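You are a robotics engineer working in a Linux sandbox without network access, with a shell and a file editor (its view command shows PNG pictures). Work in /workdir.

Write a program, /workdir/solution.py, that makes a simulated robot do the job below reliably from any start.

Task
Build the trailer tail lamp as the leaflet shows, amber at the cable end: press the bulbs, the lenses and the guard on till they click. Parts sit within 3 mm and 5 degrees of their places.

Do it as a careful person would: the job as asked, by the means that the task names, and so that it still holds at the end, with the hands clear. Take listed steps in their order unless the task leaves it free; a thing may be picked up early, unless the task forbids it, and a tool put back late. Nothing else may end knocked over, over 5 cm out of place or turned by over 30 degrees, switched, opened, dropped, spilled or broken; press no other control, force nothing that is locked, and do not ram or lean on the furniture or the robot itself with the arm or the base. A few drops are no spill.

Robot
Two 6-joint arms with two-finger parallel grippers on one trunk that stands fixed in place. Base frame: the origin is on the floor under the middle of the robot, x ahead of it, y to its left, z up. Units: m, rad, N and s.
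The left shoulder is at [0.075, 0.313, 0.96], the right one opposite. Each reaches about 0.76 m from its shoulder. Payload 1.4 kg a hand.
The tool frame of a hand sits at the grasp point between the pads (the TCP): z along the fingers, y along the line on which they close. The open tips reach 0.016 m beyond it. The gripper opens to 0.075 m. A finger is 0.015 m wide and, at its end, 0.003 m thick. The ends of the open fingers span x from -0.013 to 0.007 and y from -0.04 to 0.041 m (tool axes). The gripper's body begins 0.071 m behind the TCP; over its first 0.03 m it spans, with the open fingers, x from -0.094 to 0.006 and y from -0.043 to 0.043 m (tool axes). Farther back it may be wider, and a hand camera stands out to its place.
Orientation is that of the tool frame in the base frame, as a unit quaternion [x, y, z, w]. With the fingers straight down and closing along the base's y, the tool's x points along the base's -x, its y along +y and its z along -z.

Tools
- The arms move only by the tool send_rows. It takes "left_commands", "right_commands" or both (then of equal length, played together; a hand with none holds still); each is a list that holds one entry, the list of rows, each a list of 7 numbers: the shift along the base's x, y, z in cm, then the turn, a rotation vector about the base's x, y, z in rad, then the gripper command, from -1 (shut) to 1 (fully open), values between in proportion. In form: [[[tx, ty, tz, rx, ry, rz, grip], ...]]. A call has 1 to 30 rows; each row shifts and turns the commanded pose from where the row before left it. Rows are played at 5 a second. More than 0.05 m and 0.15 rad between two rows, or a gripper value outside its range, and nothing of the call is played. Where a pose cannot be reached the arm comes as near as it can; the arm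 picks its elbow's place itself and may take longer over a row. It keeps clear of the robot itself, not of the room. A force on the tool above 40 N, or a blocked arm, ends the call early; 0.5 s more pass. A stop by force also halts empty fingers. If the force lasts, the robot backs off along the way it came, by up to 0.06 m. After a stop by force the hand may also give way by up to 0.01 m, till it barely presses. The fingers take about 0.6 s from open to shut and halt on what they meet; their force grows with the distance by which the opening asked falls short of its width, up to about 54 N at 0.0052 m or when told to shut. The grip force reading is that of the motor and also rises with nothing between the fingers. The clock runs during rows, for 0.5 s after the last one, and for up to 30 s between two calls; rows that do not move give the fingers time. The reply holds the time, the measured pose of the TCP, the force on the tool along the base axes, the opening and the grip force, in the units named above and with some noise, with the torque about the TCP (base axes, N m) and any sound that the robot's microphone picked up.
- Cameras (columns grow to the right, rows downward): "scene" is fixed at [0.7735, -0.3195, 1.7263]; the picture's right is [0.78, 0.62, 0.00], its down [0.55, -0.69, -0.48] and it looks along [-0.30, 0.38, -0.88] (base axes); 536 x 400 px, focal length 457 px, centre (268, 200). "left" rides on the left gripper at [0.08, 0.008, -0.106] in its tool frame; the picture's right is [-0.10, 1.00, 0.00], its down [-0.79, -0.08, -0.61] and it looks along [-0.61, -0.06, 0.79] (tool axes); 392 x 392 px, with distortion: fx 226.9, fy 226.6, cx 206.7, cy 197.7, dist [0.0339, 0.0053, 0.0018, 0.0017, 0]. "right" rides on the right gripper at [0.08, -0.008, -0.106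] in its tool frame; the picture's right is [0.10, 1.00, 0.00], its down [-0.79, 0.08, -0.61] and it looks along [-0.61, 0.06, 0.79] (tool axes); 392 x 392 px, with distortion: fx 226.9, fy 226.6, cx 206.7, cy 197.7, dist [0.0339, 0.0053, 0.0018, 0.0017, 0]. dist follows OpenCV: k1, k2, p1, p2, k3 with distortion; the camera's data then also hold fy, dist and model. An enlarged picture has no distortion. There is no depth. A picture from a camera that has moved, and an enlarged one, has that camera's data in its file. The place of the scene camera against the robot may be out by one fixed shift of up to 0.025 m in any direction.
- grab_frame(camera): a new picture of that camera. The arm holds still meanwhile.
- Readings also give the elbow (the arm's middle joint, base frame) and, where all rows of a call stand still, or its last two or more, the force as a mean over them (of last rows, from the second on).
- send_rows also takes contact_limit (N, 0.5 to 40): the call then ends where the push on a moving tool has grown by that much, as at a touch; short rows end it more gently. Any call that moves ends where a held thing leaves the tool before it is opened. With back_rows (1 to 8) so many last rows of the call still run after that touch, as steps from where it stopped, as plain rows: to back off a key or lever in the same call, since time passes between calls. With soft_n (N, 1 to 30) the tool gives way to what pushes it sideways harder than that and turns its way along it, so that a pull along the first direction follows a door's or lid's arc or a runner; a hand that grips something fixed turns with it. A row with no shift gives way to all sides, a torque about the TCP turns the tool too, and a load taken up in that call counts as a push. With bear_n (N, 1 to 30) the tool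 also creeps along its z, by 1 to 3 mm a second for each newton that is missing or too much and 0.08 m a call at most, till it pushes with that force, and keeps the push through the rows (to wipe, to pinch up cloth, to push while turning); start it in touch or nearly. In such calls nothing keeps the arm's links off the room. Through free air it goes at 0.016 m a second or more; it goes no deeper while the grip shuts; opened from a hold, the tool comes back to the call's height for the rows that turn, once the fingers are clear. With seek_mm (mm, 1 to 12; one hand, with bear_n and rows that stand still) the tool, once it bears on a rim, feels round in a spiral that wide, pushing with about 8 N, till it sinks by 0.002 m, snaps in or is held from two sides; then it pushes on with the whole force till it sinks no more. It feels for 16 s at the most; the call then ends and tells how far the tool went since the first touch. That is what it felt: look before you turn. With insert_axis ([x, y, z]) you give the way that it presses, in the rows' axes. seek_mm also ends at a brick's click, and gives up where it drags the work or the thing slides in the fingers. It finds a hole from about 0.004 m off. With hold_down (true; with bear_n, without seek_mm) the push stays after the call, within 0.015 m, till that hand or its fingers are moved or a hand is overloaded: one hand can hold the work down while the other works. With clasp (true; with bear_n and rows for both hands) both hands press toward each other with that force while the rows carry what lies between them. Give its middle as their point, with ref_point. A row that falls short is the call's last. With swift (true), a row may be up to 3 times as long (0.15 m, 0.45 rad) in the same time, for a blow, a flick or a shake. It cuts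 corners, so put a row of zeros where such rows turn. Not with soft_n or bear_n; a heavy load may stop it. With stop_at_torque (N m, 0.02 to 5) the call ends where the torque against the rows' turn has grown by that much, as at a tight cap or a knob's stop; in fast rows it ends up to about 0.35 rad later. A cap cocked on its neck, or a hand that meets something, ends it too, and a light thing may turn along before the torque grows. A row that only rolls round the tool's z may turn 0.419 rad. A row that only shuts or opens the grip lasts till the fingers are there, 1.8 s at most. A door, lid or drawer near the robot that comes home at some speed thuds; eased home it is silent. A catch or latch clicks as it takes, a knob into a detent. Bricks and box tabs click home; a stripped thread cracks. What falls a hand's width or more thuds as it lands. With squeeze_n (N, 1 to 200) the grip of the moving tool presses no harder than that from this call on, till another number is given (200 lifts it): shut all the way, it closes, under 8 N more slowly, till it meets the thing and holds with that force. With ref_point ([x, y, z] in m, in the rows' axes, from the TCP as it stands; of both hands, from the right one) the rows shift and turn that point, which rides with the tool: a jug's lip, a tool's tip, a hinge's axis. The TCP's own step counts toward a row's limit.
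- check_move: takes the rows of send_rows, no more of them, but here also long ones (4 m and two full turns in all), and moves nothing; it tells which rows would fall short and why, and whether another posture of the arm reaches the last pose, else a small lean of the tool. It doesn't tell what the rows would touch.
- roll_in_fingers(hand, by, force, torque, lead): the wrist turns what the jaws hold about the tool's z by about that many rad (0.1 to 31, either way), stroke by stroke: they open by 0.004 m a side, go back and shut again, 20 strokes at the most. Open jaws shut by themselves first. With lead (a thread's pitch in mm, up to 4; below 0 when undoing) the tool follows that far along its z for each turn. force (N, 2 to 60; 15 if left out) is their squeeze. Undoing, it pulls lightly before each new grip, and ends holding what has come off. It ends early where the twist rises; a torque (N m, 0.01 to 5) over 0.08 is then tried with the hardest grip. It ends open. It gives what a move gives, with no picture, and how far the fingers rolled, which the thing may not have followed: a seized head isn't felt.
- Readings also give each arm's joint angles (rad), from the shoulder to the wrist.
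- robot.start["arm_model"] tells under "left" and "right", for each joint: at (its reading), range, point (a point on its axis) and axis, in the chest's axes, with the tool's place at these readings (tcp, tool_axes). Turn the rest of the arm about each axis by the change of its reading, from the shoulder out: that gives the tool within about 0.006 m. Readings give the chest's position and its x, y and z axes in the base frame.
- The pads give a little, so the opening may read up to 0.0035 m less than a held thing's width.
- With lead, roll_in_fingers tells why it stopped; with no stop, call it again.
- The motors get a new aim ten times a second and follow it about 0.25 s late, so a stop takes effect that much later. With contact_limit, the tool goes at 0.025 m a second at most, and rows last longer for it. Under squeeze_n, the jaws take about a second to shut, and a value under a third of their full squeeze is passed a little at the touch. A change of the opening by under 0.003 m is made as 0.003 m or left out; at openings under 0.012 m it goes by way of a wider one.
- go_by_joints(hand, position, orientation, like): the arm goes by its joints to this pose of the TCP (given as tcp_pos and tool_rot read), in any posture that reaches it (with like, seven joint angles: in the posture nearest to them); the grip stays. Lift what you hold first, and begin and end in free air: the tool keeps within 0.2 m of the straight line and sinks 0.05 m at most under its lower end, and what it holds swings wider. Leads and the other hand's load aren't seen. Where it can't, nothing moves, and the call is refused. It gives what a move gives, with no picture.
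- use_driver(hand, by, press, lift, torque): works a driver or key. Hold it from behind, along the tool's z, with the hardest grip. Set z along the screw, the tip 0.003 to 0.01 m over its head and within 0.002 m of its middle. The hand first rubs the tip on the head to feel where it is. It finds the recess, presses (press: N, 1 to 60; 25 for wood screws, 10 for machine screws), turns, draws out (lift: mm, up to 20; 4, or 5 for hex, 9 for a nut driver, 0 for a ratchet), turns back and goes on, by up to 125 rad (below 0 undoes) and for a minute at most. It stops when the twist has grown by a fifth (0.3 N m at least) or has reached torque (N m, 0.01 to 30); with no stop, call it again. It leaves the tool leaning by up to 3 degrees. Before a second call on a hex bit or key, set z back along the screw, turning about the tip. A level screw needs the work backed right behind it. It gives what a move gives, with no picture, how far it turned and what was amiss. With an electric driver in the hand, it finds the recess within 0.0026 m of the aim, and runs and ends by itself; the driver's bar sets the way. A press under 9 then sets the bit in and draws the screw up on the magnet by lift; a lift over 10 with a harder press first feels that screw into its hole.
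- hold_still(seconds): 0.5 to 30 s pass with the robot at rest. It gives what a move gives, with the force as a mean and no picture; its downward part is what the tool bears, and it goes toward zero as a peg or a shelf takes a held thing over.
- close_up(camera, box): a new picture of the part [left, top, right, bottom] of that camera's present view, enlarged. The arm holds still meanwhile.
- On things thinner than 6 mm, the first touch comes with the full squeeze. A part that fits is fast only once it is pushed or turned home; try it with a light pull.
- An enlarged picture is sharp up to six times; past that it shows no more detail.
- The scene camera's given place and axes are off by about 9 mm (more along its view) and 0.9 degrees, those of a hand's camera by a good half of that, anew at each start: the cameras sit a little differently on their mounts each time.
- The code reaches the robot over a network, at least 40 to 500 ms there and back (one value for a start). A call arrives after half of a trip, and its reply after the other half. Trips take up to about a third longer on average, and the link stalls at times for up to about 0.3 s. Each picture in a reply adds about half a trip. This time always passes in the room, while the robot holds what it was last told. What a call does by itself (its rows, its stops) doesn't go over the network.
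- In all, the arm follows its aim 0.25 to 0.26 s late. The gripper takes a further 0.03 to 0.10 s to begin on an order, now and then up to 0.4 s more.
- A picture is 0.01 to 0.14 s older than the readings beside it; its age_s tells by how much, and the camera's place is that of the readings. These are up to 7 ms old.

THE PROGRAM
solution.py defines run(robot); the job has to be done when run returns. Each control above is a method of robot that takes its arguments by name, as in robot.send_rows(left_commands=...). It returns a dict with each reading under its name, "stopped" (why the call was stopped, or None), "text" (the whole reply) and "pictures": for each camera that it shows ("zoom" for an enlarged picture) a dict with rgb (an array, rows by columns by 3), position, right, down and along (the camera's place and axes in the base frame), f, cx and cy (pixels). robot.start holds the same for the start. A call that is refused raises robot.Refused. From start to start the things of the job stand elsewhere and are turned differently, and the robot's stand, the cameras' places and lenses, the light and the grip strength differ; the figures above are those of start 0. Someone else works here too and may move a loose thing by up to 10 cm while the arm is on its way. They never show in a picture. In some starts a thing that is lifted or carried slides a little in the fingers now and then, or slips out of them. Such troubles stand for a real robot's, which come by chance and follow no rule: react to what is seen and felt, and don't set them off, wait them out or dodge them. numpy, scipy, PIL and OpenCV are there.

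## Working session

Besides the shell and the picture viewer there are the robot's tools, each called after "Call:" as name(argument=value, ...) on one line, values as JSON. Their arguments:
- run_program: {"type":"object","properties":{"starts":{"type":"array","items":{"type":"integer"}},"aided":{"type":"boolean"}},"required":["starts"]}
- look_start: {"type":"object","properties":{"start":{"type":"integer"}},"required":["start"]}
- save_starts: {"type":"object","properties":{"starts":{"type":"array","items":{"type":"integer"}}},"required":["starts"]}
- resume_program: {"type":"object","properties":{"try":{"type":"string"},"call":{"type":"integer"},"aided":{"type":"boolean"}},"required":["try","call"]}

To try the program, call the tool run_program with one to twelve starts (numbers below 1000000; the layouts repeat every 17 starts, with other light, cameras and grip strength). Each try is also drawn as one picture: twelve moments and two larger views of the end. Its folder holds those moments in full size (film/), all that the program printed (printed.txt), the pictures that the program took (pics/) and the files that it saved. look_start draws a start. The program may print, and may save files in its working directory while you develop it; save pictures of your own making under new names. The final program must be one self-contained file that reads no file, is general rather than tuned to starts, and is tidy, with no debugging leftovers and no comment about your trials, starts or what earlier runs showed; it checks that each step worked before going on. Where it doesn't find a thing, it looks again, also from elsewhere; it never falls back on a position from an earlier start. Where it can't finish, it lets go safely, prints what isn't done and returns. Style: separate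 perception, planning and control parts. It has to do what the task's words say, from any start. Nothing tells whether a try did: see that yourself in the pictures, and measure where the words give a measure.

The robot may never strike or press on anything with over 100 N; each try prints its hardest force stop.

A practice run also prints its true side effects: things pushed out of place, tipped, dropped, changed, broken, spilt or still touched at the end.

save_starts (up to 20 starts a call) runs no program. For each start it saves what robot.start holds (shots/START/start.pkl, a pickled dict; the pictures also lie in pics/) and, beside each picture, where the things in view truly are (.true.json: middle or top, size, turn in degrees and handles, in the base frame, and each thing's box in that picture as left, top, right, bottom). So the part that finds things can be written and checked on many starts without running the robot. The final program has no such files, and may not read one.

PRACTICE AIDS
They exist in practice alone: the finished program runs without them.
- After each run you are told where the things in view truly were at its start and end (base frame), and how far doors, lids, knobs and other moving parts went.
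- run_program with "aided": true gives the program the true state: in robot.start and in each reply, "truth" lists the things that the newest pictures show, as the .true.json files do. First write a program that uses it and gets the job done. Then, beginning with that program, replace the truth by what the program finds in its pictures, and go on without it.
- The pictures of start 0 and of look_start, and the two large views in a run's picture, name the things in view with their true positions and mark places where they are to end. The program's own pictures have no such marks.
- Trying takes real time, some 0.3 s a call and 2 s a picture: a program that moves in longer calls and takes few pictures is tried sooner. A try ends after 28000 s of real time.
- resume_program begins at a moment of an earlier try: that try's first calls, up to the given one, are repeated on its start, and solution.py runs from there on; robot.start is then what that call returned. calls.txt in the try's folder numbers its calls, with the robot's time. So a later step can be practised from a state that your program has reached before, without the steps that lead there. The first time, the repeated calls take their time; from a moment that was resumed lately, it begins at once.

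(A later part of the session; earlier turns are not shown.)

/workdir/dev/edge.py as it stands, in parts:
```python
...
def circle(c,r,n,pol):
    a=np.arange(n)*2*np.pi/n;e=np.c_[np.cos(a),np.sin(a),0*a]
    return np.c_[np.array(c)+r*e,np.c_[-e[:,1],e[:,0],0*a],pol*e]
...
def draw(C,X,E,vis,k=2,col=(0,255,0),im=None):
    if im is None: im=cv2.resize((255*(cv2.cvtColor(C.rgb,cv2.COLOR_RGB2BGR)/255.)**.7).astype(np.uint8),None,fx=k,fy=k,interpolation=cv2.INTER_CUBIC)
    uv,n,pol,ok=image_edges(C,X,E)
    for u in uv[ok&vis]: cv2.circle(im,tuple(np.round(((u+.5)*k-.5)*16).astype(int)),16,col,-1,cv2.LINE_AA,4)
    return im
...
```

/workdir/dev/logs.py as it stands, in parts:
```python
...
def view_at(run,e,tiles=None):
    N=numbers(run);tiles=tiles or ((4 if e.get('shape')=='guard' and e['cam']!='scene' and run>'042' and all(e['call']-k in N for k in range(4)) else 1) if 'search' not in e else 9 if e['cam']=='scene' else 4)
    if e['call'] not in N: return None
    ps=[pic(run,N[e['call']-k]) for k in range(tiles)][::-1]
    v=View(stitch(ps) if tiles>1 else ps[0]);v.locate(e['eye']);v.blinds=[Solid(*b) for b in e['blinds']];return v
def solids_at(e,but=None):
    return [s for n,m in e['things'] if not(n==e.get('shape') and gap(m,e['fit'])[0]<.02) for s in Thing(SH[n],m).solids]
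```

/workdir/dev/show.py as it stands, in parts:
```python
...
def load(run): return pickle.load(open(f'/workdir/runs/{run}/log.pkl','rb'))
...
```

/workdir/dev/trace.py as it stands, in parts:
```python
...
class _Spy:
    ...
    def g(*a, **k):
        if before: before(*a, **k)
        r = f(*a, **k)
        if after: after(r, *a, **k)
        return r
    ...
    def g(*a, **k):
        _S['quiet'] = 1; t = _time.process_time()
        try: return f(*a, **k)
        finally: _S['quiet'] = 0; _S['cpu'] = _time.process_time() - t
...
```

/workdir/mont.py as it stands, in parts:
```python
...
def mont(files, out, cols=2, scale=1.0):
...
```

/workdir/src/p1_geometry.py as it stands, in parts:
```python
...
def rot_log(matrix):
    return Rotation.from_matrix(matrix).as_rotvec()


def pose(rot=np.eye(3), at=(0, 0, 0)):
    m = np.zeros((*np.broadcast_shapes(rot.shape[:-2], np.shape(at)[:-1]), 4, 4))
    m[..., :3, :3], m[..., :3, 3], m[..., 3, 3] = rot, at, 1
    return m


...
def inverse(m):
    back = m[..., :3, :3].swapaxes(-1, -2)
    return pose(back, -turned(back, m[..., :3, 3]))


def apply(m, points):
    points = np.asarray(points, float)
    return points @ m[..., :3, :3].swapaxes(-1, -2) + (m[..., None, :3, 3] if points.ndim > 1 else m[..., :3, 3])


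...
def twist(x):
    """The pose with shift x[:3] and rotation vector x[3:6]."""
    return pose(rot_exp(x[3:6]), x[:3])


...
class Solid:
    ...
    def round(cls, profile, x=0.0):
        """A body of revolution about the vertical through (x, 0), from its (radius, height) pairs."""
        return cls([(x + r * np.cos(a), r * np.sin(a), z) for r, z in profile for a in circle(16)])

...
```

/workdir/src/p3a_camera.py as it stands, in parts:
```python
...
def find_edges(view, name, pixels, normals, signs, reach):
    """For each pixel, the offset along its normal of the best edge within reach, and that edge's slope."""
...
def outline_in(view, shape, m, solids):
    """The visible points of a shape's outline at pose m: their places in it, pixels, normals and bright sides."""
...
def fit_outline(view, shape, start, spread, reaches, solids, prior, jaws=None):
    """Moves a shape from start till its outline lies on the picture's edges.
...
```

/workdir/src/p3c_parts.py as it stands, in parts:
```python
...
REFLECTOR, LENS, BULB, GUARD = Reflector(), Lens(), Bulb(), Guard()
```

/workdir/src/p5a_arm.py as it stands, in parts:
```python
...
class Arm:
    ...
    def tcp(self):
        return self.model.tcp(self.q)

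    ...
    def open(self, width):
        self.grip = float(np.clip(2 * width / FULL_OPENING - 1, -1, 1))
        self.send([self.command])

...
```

View /workdir/v/a.png

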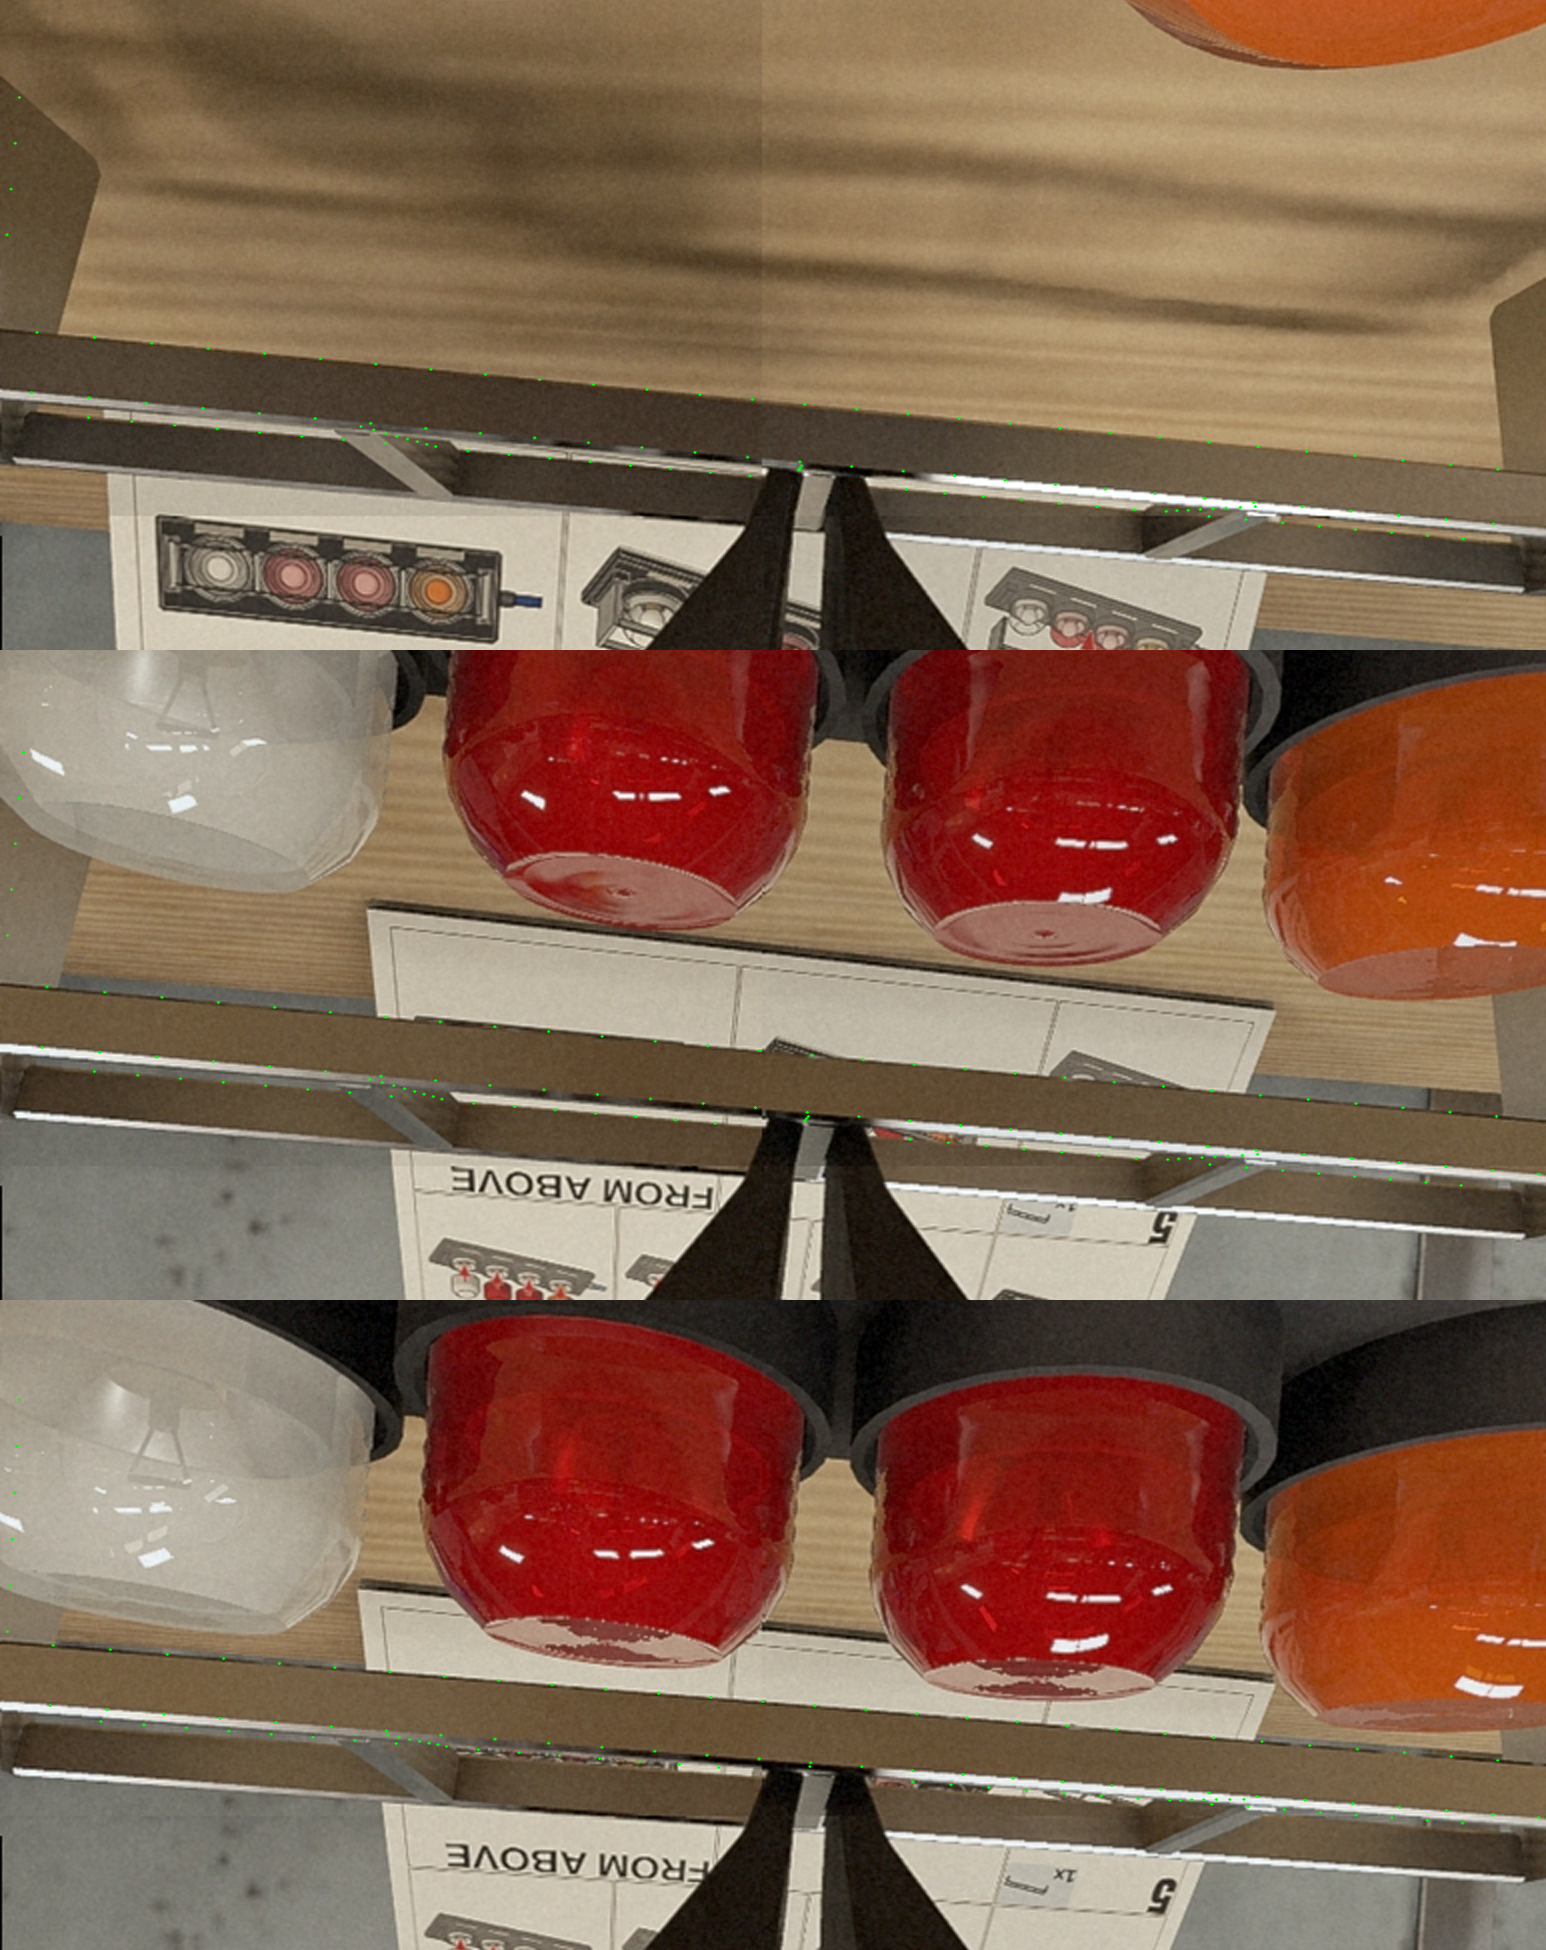

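```bash
cd /workdir && sed -n 1,235p src/p3a_camera.py
```

```text
# ======================================================================================================
# Perception, 1: pictures, and fitting the outline of a shape to them
# ======================================================================================================

# From the logarithms of red, green and blue to redness, blueness and (with less weight) brightness.
HUE_AXES = np.float32([[0.5, -0.25, 0.06], [-0.5, -0.25, 0.06], [0, 0.5, 0.06]])
EDGE_BORDER = 70
BLOOM = 0.45    # pixels by which a bright area looks wider than it is


def given_pose(picture):
    u, _, v = np.linalg.svd(np.array([picture["right"], picture["down"], picture["along"]], float).T)
    return pose(u @ v, picture["position"])


def stitch(tiles):
    """One picture from enlarged parts of a camera's view."""
    f = min(tile["f"] for tile in tiles)
    spans = [(np.array([[0, 0], tile["rgb"].shape[1::-1]]) - (tile["cx"], tile["cy"])) * f / tile["f"] for tile in tiles]
    low, high = np.min(spans, (0, 1)), np.max(spans, (0, 1))
    rgb = np.zeros((*np.floor(high - low).astype(int)[::-1], 3), np.uint8)
    for tile, span in zip(tiles, spans):
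        k = f / tile["f"]
        corner = np.maximum(np.floor(span[0] - low).astype(int), 0)
        part = rgb[corner[1]:int(span[1, 1] - low[1]) + 1, corner[0]:int(span[1, 0] - low[0]) + 1]
        part[:] = cv2.warpAffine(np.ascontiguousarray(tile["rgb"], np.uint8),
                                 np.c_[k * np.eye(2), span[0] - low - corner + (k - 1) / 2], part.shape[1::-1],
                                 flags=cv2.INTER_CUBIC, borderMode=cv2.BORDER_REPLICATE)
    return dict(tiles[0], rgb=rgb, f=f, cx=-low[0], cy=-low[1])


def edge_maps(image, contrast):
    """An image's slopes, and its edges as the cosine and sine of twice their direction; all saturate."""
    gy, gx = np.gradient(np.atleast_3d(cv2.GaussianBlur(image, (0, 0), 0.8)) / contrast, axis=(0, 1))
    xx, yy, xy = (np.einsum("ijk,ijk->ij", a, b) for a, b in ((gx, gx), (gy, gy), (gx, gy)))
    energy = xx + yy + 0.25
    return np.tanh(gx[..., 0] / 3), np.tanh(gy[..., 0] / 3), (xx - yy) / energy, 2 * xy / energy


class View:
    """An undistorted picture, with its camera's pose and the bodies of the hand that stand in it."""

    def __init__(self, picture, arm=None, q=None, blinds=()):
        self.given, self.arm, self.q, self.blinds = given_pose(picture), arm, q, blinds
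        self.f = picture["f"]
        self.centre = np.array([picture["cx"], picture["cy"]]) - 0.5
        self.rgb = np.ascontiguousarray(picture["rgb"], np.uint8)
        self.size = np.array(self.rgb.shape[1::-1])
        if picture.get("dist") is not None:
            lens = np.array([[self.f, 0, self.centre[0]], [0, picture["fy"], self.centre[1]], [0, 0, 1]])
            ideal = np.array([[self.f, 0, self.centre[0]], [0, self.f, self.centre[1]], [0, 0, 1]])
            maps = cv2.initUndistortRectifyMap(lens, np.array(picture["dist"], float), None, ideal,
                                               tuple(map(int, self.size)), cv2.CV_32FC1)
            self.rgb = cv2.remap(self.rgb, *maps, cv2.INTER_CUBIC, borderMode=cv2.BORDER_REPLICATE)
        light = np.log(self.rgb.astype(np.float32) + 20)
        self.maps = {"grey": np.sqrt(self.rgb.astype(np.float32) / 255).mean(2), "colour": light @ HUE_AXES}
        self.known_edges = {}
        self.locate(self.given if arm is None else arm.camera(q))

    def locate(self, camera):
        self.pose, self.from_world, self.eye = camera, inverse(camera), camera[:3, 3]

    def project(self, points):
        c = apply(self.from_world, points)
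        return self.f * c[..., :2] / np.maximum(c[..., 2:], 1e-3) + self.centre

    def rays(self, pixels):
        flat = (np.asarray(pixels, float) - self.centre) / self.f
        return unit(np.concatenate([flat, np.ones_like(flat[..., :1])], -1)) @ self.pose[:3, :3].T

    def at_height(self, pixels, z):
        rays = self.rays(pixels)
        return self.eye + rays * (z - self.eye[2]) / np.minimum(rays[..., 2:], -1e-3)

    def scale(self, point):
        """Pixels per metre at a point."""
        return self.f / max(apply(self.from_world, point)[2], 0.02)

    def detail(self, points):
        """Pixels per metre at points of a level plane, along the way in which it is foreshortened."""
        return self.f * (self.eye - points)[..., 2] / ((self.eye - points) ** 2).sum(-1)

    def shows(self, points, solids=(), border=3):
        pixels, local = self.project(points), apply(self.from_world, points)
        seen = ((pixels > border) & (pixels < self.size - 1 - border)).all(1) & (local[:, 2] > 0.02)
        for solid in self.blinds:
            seen[seen] = ~solid.hides(local[seen], np.zeros(3))
        for solid in solids:
            seen[seen] = ~solid.hides(points[seen], self.eye)
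        return seen

    def sample(self, name, pixels):
        pixels = pixels.astype(np.float32)
        return cv2.remap(self.maps[name], pixels[..., 0], pixels[..., 1], cv2.INTER_LINEAR,
                         borderMode=cv2.BORDER_REPLICATE)

    def edges(self, name, shrink, contrast):
        """The edge maps of a shrunk map, with a border."""
        if (name, shrink, contrast) not in self.known_edges:
            image = cv2.resize(self.maps[name], None, fx=shrink, fy=shrink, interpolation=cv2.INTER_AREA)
            self.known_edges[name, shrink, contrast] = [np.pad(m, EDGE_BORDER) for m in edge_maps(image, contrast)]
        return self.known_edges[name, shrink, contrast]


# An outline is an array with one row per point: its place, its tangent, and the way to its brighter side
# (zero if either side may be the brighter).

def ring(radius, z, count, outward=0, x=0.0):
    out = rot_z(circle(count))[..., 0]
    return np.c_[out * radius + (x, 0, z), np.cross(UP, out), out * outward]


def line(a, b, count, bright=(0, 0, 0)):
    a, b = np.array(a, float), np.array(b, float)
    t = 0.05 + 0.9 * (np.arange(count)[:, None] + 0.5) / count
    return np.c_[a + t * (b - a), np.tile(unit(b - a), (count, 1)), np.tile(bright, (count, 1))]


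def oblong(xs, ys, z, counts, outward=0):
    return np.concatenate(
        [line((xs[0], y, z), (xs[1], y, z), counts[0], (0, s * outward, 0)) for y, s in zip(ys, (-1, 1))]
        + [line((x, ys[0], z), (x, ys[1], z), counts[1], (s * outward, 0, 0)) for x, s in zip(xs, (-1, 1))])


def silhouette(profile, eye, step):
    """The outline, as seen from the eye, of a convex body of revolution given by (radius, height) pairs."""
    points = np.concatenate([ring(r, z, 48)[:, :3] for r, z in profile])
    along = unit(points.mean(0) - eye)
    right = unit(np.cross(along, np.eye(3)[np.abs(along).argmin()]))
    local = (points - eye) @ np.array([right, np.cross(along, right), along]).T
    flat = local[:, :2] / local[:, 2:] * local[:, 2].mean()
    corners = ConvexHull(flat).vertices
    corners = np.r_[corners, corners[0]]
    way = np.r_[0, np.cumsum(np.linalg.norm(np.diff(flat[corners], axis=0), axis=1))]
    marks = np.arange(step / 2, way[-1], step)
    here, ahead = (np.array([np.interp(s, way, column) for column in points[corners].T]).T for s in (marks, marks + 1e-4))
    return np.c_[here, unit(ahead - here), 0 * here]


def facing(outline, eye, least=0.0):
    """The points of a ring that have the eye on their outer side, or on their darker side if they have one."""
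    out = np.where(outline[:, 6:].any(), -outline[:, 6:], np.cross(outline[:, 3:6], UP))
    return outline[(unit(eye - outline[:, :3]) * out).sum(1) > least]


def unhidden(outline, solids, eye):
    for solid in solids:
        outline = outline[~solid.hides(outline[:, :3], eye)]
    return outline


def find_edges(view, name, pixels, normals, signs, reach):
    """For each pixel, the offset along its normal of the best edge within reach, and that edge's slope."""
    step = max(0.5, reach / 16)
    s = np.arange(-reach - 4 * step, reach + 4.01 * step, step)
    along = pixels[:, None] + s[None, :, None] * normals[:, None]
    across = max(1.5, 2 * step) * normals[:, None, ::-1] * (1, -1)
    profile = sum(view.sample(name, along + k * across) for k in (-1, 0, 1)) / 3
    slope = ndimage.gaussian_filter1d(profile, 1.4, axis=1, order=1) / step
    if slope.ndim == 3:
        slope = np.linalg.norm(slope, axis=2)
    else:
        slope = np.where(signs[:, None] == 0, np.abs(slope), slope * signs[:, None])
    inner = slope[:, 1:-1]
    merit = np.maximum(inner, 0) ** 0.7 * np.exp(-0.5 * (s[1:-1] / (0.6 * reach + 0.5)) ** 2)
    merit[(inner < slope[:, :-2]) | (inner <= slope[:, 2:])] = 0
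    rows, best = np.arange(len(pixels)), merit.argmax(1) + 1
    a, b, c = slope[rows, best - 1], slope[rows, best], slope[rows, best + 1]
    offset = s[best] + step * np.clip(0.5 * (a - c) / np.minimum(a - 2 * b + c, -1e-9), -1, 1)
    return offset, np.where(merit.max(1) > 0, b * 2 * step, 0)


def outline_in(view, shape, m, solids):
    """The visible points of a shape's outline at pose m: their places in it, pixels, normals and bright sides."""
    outline = shape.outline(apply(inverse(m), view.eye))
    points, tangents, brights = np.split(outline[view.shows(apply(m, outline[:, :3]), solids)], 3, axis=1)
    pixels = view.project(apply(m, points))
    normals = unit(view.project(apply(m, points + 1e-4 * tangents)) - pixels)[:, ::-1] * (-1, 1)
    bright = view.project(apply(m, points + 1e-4 * brights)) - pixels
    return points, pixels, normals, np.sign(np.round((bright * normals).sum(1), 9))


@dataclass
class Fit:
    pose: np.ndarray
    covariance: np.ndarray
    support: float      # the share of the visible outline that lies on edges of the picture
    quality: float = 0.0    # also weighs how well the edges' directions agree, and how much is in view


def fit_outline(view, shape, start, spread, reaches, solids, prior, jaws=None):
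    """Moves a shape from start till its outline lies on the picture's edges.

    spread: how far the pose may be from prior, as three shifts and three turns in the axes of the world or the jaws.
    reaches: how far to look for edges in each round, in metres at the shape.
    """
    root = np.kron(np.eye(2), (prior if jaws is None else inverse(jaws) @ prior)[:3, :3]) / np.array(spread)[:, None]
    m, stiffness, swell = start, np.eye(7), 0.0     # the seventh unknown: how far outside the outline the edges seem to be
    stiffness[:6, :6] = root.T @ root
    for reach in reaches:
        points, pixels, normals, signs = outline_in(view, shape, m, solids)
        if len(points) < 12:
            return Fit(m, np.linalg.inv(stiffness)[:6, :6], 0.0)
        scale = view.scale(apply(m, points.mean(0)))
        outward = np.sign(((pixels - view.project(apply(m, shape.middle))) * normals).sum(1)) * shape.edge_doubt(points) * scale
        pixels, width = pixels + (swell * outward)[:, None] * normals, max(1.5, reach * scale)
        offsets, slopes = find_edges(view, shape.map, pixels, normals, signs, width)
        targets = pixels + (offsets + BLOOM * signs)[:, None] * normals
        strength, noise = np.clip(slopes / shape.contrast, 0, 1), max(0.35, 0.2 * width)
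        for _ in range(4):
            error, jacobian = edge_errors(view, m, points, targets, normals)
            error, jacobian = error + swell * outward, np.c_[jacobian, outward]
            weight = strength ** 2 / (noise ** 2 + error ** 2) / 4
            information = stiffness + jacobian.T @ (jacobian * weight[:, None])
            pull = stiffness @ np.r_[untwist(inverse(prior) @ m), swell] + jacobian.T @ (weight * error)
            step = -np.linalg.solve(information, pull)
            m, swell = m @ twist(step), swell + step[6]
    return Fit(m, np.linalg.inv(information)[:6, :6], np.mean((np.abs(error) < max(0.8, 0.35 * width)) & (strength > 0.4)))


def edge_errors(view, m, points, targets, normals):
    """The distances in pixels of a shape's points from their edges, and how they change with its pose."""
    local = view.from_world @ m
    c = apply(local, points)
    flat = c[:, :2] / c[:, 2:]
    error = ((view.f * flat + view.centre - targets) * normals).sum(1)
    gradient = (view.f / c[:, 2:] * np.c_[normals, -(flat * normals).sum(1)]) @ local[:3, :3]
    return error, np.c_[gradient, np.cross(points, gradient)]


def outline_shift(view, shape, a, b, solids):
    """How far a shape's edges at pose b are from those at pose a, as a root mean square in metres at the shape."""
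    points, pixels, normals, _ = outline_in(view, shape, a, solids)
    return np.sqrt(np.mean(edge_errors(view, b, points, pixels, normals)[0] ** 2)) / view.scale(apply(a, shape.middle))
```

```bash
cd /workdir && sed -n 235,285p src/p3a_camera.py; grep -h -B3 "in hand" runs/044*/trace.txt runs/038*/trace.txt | grep "fit guard" | sed -E 's/ +/ /g; s/ creep.*//' | awk '{printf "%s:%s ", $1,$5} END {print ""}'
```

```text
    return np.sqrt(np.mean(edge_errors(view, b, points, pixels, normals)[0] ** 2)) / view.scale(apply(a, shape.middle))


def slide_outline(view, shape, m, reach, solids, pitch=0.00125):
    """Slides a shape's outline along the picture's axes by up to reach, in steps of pitch; gives the best pose and its merit."""
    points, pixels, normals, signs = outline_in(view, shape, m, solids)
    if len(points) < 12:
        return m, 0.0
    centre = apply(m, points.mean(0))
    shrink = min(1.0, 0.7 ** round(-np.log(pitch * view.scale(centre)) / np.log(0.7)))
    span = np.minimum(np.broadcast_to(reach, 2) * view.scale(centre) * shrink + 1, EDGE_BORDER - 1).astype(int)
    slope_x, slope_y, cosine, sine = view.edges(shape.map, shrink, shape.contrast)
    merit = 0
    for (u, v), (nx, ny), sign in zip(np.round((pixels + 0.5) * shrink - 0.5).astype(int) + EDGE_BORDER, normals, signs):
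        window = np.s_[v - span[1]:v + span[1] + 1, u - span[0]:u + span[0] + 1]
        if sign:
            merit = merit + sign * (nx * slope_x[window] + ny * slope_y[window])
        else:
            merit = merit + (nx * nx - ny * ny) * cosine[window] + 2 * nx * ny * sine[window]
    shift = (np.array(np.unravel_index(merit.argmax(), merit.shape))[::-1] - span) / shrink
    turn = turn_between(centre - view.eye, view.rays(view.project(centre) + shift))
    return pose(at=view.eye) @ pose(turn) @ pose(at=-view.eye) @ m, merit.max() / len(points)


def best_fit(view, shape, starts, reach, spread, solids=(), finest=0.001, favour=0.0, jaws=None):
    """Slides a shape from each of several poses, and fits it from the two that do best. The middle one is ahead by favour.

    jaws: the pose of the fingers, if they hold it. It cannot then be off towards either of them.
    """
    ways = np.array([jaws is None, 1.0])
    slid = [(*slide_outline(view, shape, m, reach * ways, solids), m, favour * (k == len(starts) // 2))
            for k, m in enumerate(starts)]
    fits = []
    for m, _, start, lead in sorted(slid, key=lambda each: -each[1] - 2 * each[3])[:2]:
        fit = fit_outline(view, shape, m, spread, (0.003, 0.002, 0.0015, 0.001, finest), solids, start, jaws)
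        if finest < 0.001:      # edges that run side by side may have been taken for one another
            m = slide_outline(view, shape, pose(start[:3, :3], fit.pose[:3, 3]), 0.003 * ways, solids, 0.0005)[0]
            second = fit_outline(view, shape, m, spread, (0.001, 0.001, finest, finest), solids, start, jaws)
            fit = second if second.support > fit.support + 0.05 else fit
        merit = slide_outline(view, shape, fit.pose, 0, solids)[1]
        outline = shape.outline(apply(inverse(fit.pose), view.eye))
        in_view = view.shows(apply(fit.pose, outline[:, :3]), solids).sum()
        fit.quality = (fit.support + merit) / 2 * min(1.0, in_view / min(0.6 * len(outline), 200))
        fits.append((fit.quality + lead, fit))
    return max(fits, key=lambda each: each[0])[1]


def match_plan(view, plan, centre, radius, yaws, count, solids=()):
    """The poses at which the picture, laid flat at the plan's height, looks most like the plan."""
    half = int(radius / plan.step) + plan.image.shape[1] // 2
    lens = np.array([[view.f, 0, view.centre[0]], [0, view.f, view.centre[1]], [0, 0, 1]])
635:0.87 641:0.87 648:0.81 653:0.80 653:0.80 642:0.46 642:0.84 648:0.77 648:0.78 653:0.79 653:0.79 660:0.65 660:0.66 697:0.79 697:0.79 703:0.87 709:0.85 714:0.68 714:0.68 714:0.69 714:0.69 721:0.51 721:0.52 726:0.53 726:0.53 731:0.52 731:0.50 700:0.84 706:0.83 713:0.83 719:0.79 719:0.79 760:0.75 760:0.75 766:0.75 766:0.75 772:0.65 772:0.64 778:0.67 778:0.67 720:0.59 720:0.59 726:0.59 726:0.59 732:0.61 732:0.60 740:0.58 740:0.58 193:0.76 193:0.76 198:0.79 198:0.79 692:0.84 698:0.87 705:0.77 705:0.78 710:0.79 710:0.79 734:0.83 740:0.89 746:0.81 751:0.76 751:0.76 716:0.60 716:0.59 719:0.49 719:0.51 722:0.41 722:0.55 730:0.35 730:0.61 733:0.46 733:0.46 738:0.59 738:0.59 702:0.92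 705:0.97 708:0.97 710:0.97 586:0.95 589:0.89 592:0.99 594:0.93 670:0.82 673:0.85 677:0.87 680:0.93 646:0.70 646:0.70 649:0.69 649:0.72 651:0.73 651:0.74 653:0.72 653:0.72 616:0.87 619:0.87 621:0.93 624:1.00 
```

```bash
cd /workdir/dev && export OMP_NUM_THREADS=1 && cat > gh.py <<'E'
"in-hand guard cases"
from logs import *
def cases():
    for d in sorted(glob.glob('/workdir/runs/04[4-9]_start*')+glob.glob('/workdir/runs/05*_start*')):
        run=os.path.basename(d);seen=set()
        for e in load(run):
            if e.get('shape')=='guard' and e['cam']!='scene' and e['held'] and e['call'] not in seen:
                seen.add(e['call']);yield run,e
def rel(e,m):
    "feet-middle and crossbar shift in tool frame, turn"
    x=e['starts'][0];T=inverse(e['tcp'])
    return np.r_[1000*(apply(T@m,GUARD.middle)-apply(T@x,GUARD.middle)),1000*T[:3,:3]@rot_log(m[:3,:3]@x[:3,:3].T)].round(1)
if __name__=='__main__':
  out={}
  for run,e in cases():
    v=view_at(run,e);tcp=e['tcp'];x=e['starts'][0];solids=solids_at(e);rng=np.random.default_rng(0);fits=[]
    c=apply(inverse(tcp)@x,GUARD.middle)
    for k in range(60):
        m=tcp@pose(at=c)@twist(rng.normal(size=6)*(.0015,.0003,.0015,.012,.03,.012)*(k>0))@pose(at=-c)@inverse(tcp)@x
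        f=fit_outline(v,GUARD,m,[.003,.0004,.003,.06,.06,.06],(.002,.0015,.001,.0007,.0007),solids,x,tcp);fits.append(f)
    f=max(fits,key=lambda f:f.support);out[run,e['call']]=f.pose
    print(run[4:],e['call'],'tilt %d'%np.degrees(np.arcsin(-tcp[2,0])),'%.2f'%e['support'],rel(e,e['fit']),'best %.2f'%f.support,rel(e,f.pose),sum(g.support>f.support-.03 for g in fits),len(outline_in(v,GUARD,f.pose,solids)[0]),flush=True)
  pickle.dump(out,open('gh.pkl','wb'))
E
time python3 gh.py | sed -E 's/ +/ /g; s/\[ /[/g'
```

```text
start80 635 tilt 9 0.87 [0.3 0.8 -0.3 0.9 -2.4 4.8] best 0.87 [0.3 0.8 -0.3 1. -2.4 4.8] 40 200
start80 641 tilt 9 0.87 [0.1 1. -0.1 3.5 2.7 3.9] best 0.88 [0.1 1. -0.1 3.7 2.9 4. ] 23 201
start80 648 tilt 10 0.81 [0.1 0.8 -0.1 -1.7 2.3 1.4] best 0.81 [0.1 0.8 -0.1 -1.7 2.2 1.3] 41 197
start80 653 tilt 10 0.80 [0.1 0.7 -0.1 -2.5 1.8 1.1] best 0.80 [0.1 0.7 -0.1 -2.5 1.9 1.1] 40 192
start81 642 tilt 36 0.46 [1.2 -0.6 -0.8 -19.2 5.9 -5.9] best 0.59 [1.3 -0.2 -1.2 5.6 22.1 15. ] 12 200
start81 648 tilt 50 0.77 [-0.4 0.4 0.6 4.8 -1.7 -0.8] best 0.79 [-0.6 0.4 1. 15.1 -1.7 5.6] 16 113
start81 653 tilt 51 0.79 [-0.3 0.4 0.5 6.1 -0.8 -1.7] best 0.79 [-0.7 0.5 1.1 12.9 -1.8 2.6] 18 111
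start81 660 tilt 52 0.65 [-0.5 0.8 1.6 6.5 17.4 -12. ] best 0.79 [-1.1 0.7 3.6 -32.3 42.4 -37.1] 9 107
start82 697 tilt 19 0.79 [0.5 0.2 0.2 -1.6 -4.5 -1.5] best 0.80 [0.5 0.4 0.1 4.3 -4.2 2.6] 40 201
start82 703 tilt 18 0.87 [-0. 0.3 0.1 -0.7 -0.7 2.1] best 0.88 [-0. 0.3 0. -1.1 -0.4 1.8] 32 201
start82 709 tilt 19 0.85 [0. 0.3 0. -3.6 -2.5 1.8] best 0.88 [0. 0.3 -0. -3.5 -2.3 1.8] 31 196
start82 714 tilt 19 0.68 [0. 0.2 -0.1 -5.2 0.3 0.1] best 0.70 [0.1 0.2 -0.1 -5.8 1. -0.3] 35 193
start83 714 tilt 18 0.69 [-0.5 0.1 -0.3 -0.7 -8.7 5.2] best 0.73 [-0.5 0.1 -0.3 -0.1 -6.3 6.1] 15 217
start83 721 tilt 20 0.51 [-0.5 -0.2 0.1 -6.2 0.2 -0.8] best 0.60 [-0.1 0.1 0. -0.2 15.5 4.4] 1 217
start83 726 tilt 19 0.53 [-0.3 0. 0. -3.9 6.4 1. ] best 0.61 [-0.1 -0.5 -0.2 -16. 10.2 -4.9] 5 213
start83 731 tilt 19 0.52 [-0.4 0.1 0.1 -2.2 3.2 3.5] best 0.56 [-0. -0.4 -0.2 -14.1 10.7 -3.7] 10 209
start85 700 tilt 9 0.84 [0.6 -0.3 -0.3 -2.2 8.8 -7.3] best 0.84 [0.7 -0.1 -0.3 2.7 9.4 -4.5] 31 202
start85 706 tilt 9 0.83 [-0. -0.1 0. 3.9 0.6 1.5] best 0.84 [-0. -0. 0. 5.6 0.5 2.4] 31 202
start85 713 tilt 9 0.83 [-0. -0.3 0. -1.6 2.2 -2.2] best 0.83 [-0. -0.3 0. -1.6 2.1 -2.2] 37 198
start85 719 tilt 9 0.79 [0. -0.3 -0. 3.8 2.6 -0. ] best 0.83 [0.7 0.3 -1.1 -0.2 8.7 -2.5] 5 193
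start86 760 tilt 16 0.75 [0.5 0.2 -0.7 6.3 -8.9 2.6] best 0.80 [0.4 0.2 -0.7 7. -5.6 3.3] 6 212
start86 766 tilt 19 0.75 [-0.1 0.1 0.1 -2.1 1.1 1.5] best 0.84 [-0.1 0.2 0.1 -1.2 3. 2.3] 1 212
start86 772 tilt 19 0.65 [-0.1 0.1 0.2 -5.7 -2.7 -0.8] best 0.74 [-0.2 0.1 0.2 -5.9 2.1 -1.2] 19 206
start86 778 tilt 18 0.67 [-0.3 0.1 0.2 -4.6 3.7 1.1] best 0.72 [-0.2 0.1 0.2 -5.5 3.1 -0.2] 1 205
start87 720 tilt 35 0.59 [0.9 -0. -0.9 -5.2 -16. -11.1] best 0.74 [0.1 0.2 -0.3 -0.6 -4.6 -9.5] 3 155
start87 726 tilt 37 0.59 [-0. -0.2 0. -2.5 1.5 -0.3] best 0.64 [0.2 0.4 -0.3 14.7 0.2 11.7] 5 159
start87 732 tilt 38 0.61 [0. -0.2 0. -4.1 1.2 -0.5] best 0.64 [-0.1 0. 0.1 -0.1 -4.4 0.8] 20 162
start87 740 tilt 38 0.58 [0.8 -0.9 -1. -15.9 4.8 16.3] best 0.73 [2.3 -1. -3.3 8. 18.7 34.4] 1 145
start88 193 tilt 17 0.76 [0.3 0.3 -0.6 1.1 -6.8 2.8] best 0.81 [0.1 0.3 -0.6 1.6 -2.4 3. ] 1 237
start88 198 tilt 21 0.79 [0. 0.2 -0.1 -1.1 3.4 1.2] best 0.82 [-0. 0.3 -0.1 -0.5 4.6 1.1] 25 235
start88 692 tilt 7 0.84 [0.3 0.4 -0.2 1.1 5.2 4.5] best 0.89 [0.4 0.3 -0.4 -1.1 7.1 3.2] 3 238
start88 698 tilt 9 0.87 [0.1 0.4 -0.1 -2.4 1.8 1.4] best 0.89 [0.1 0.3 -0.2 -4.4 3.1 0.2] 9 238
start88 705 tilt 9 0.77 [0.1 0.5 -0.1 -1.8 3. 4. ] best 0.82 [0. 0.4 0. -3.3 2.5 3.2] 5 233
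start88 710 tilt 9 0.79 [0.1 0.4 -0.2 -4.1 3.8 3. ] best 0.80 [0.1 0.4 -0.2 -4.4 3.8 2.8] 30 221
start89 734 tilt 7 0.83 [0.5 0.1 -0.9 1.8 3.1 1.3] best 0.84 [0.5 0.1 -0.9 1.9 3.3 1.4] 31 222
start89 740 tilt 8 0.89 [-0. 0.1 0. -0.4 1.2 0.1] best 0.90 [0. 0.1 -0. -0. 1.5 0.4] 30 222
start89 746 tilt 9 0.81 [-0.1 0.1 0.1 -0.8 1.2 -0.1] best 0.81 [-0.1 0.1 0.1 -0.7 1.2 -0. ] 40 216
start89 751 tilt 9 0.76 [-0.1 0.1 0.1 -1.1 1.1 -1. ] best 0.77 [0.1 0.2 -0. 0.3 -0.1 0.6] 42 208
real	1m0.438s
user	1m0.315s
sys	0m0.159s
```

```bash
cd /workdir/dev && export OMP_NUM_THREADS=1 && cat > gv.py <<'E'
from gh import *
best=pickle.load(open('gh.pkl','rb'));ims=[]
for run,e in cases():
    if (run[-2:]+':'+str(e['call'])) in sys.argv[1:]:
        v=view_at(run,e);m=best[run,e['call']];im=draw(v,None,None,2)
        points,px,n,s=outline_in(v,GUARD,m,solids_at(e));o,sl=find_edges(v,GUARD.map,px,n,s,2.3)
        for u,a,b in zip(px,o,sl):
            cv2.circle(im,tuple(np.round(((u+.5)*2-.5)*16).astype(int)),28,(255,100,0) if b/GUARD.contrast<.4 else (0,255,0) if abs(a)<.8 else (0,0,255),-1,cv2.LINE_AA,4)
        ims.append(im[280:900])
mont(ims,'/workdir/v/a.png',1,1.0)
E
python3 gv.py 81:642 83:721; grep -n "contrast\|map" ../src/p3b_shapes.py
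```

```text
48:        return cv2.matchTemplate(np.dstack(edge_maps(flat, 0.015)[2:]), self.image, cv2.TM_CCORR)
53:    map = "colour"          # the picture's map in which they are sought
54:    contrast = 0.02         # the step in that map which counts as a clear edge
85:    map, contrast, least_quality = "grey", 0.03, 0.7
136:    contrast, yaws, guesses, least_quality = 0.03, circle(90), 3, 0.7
```

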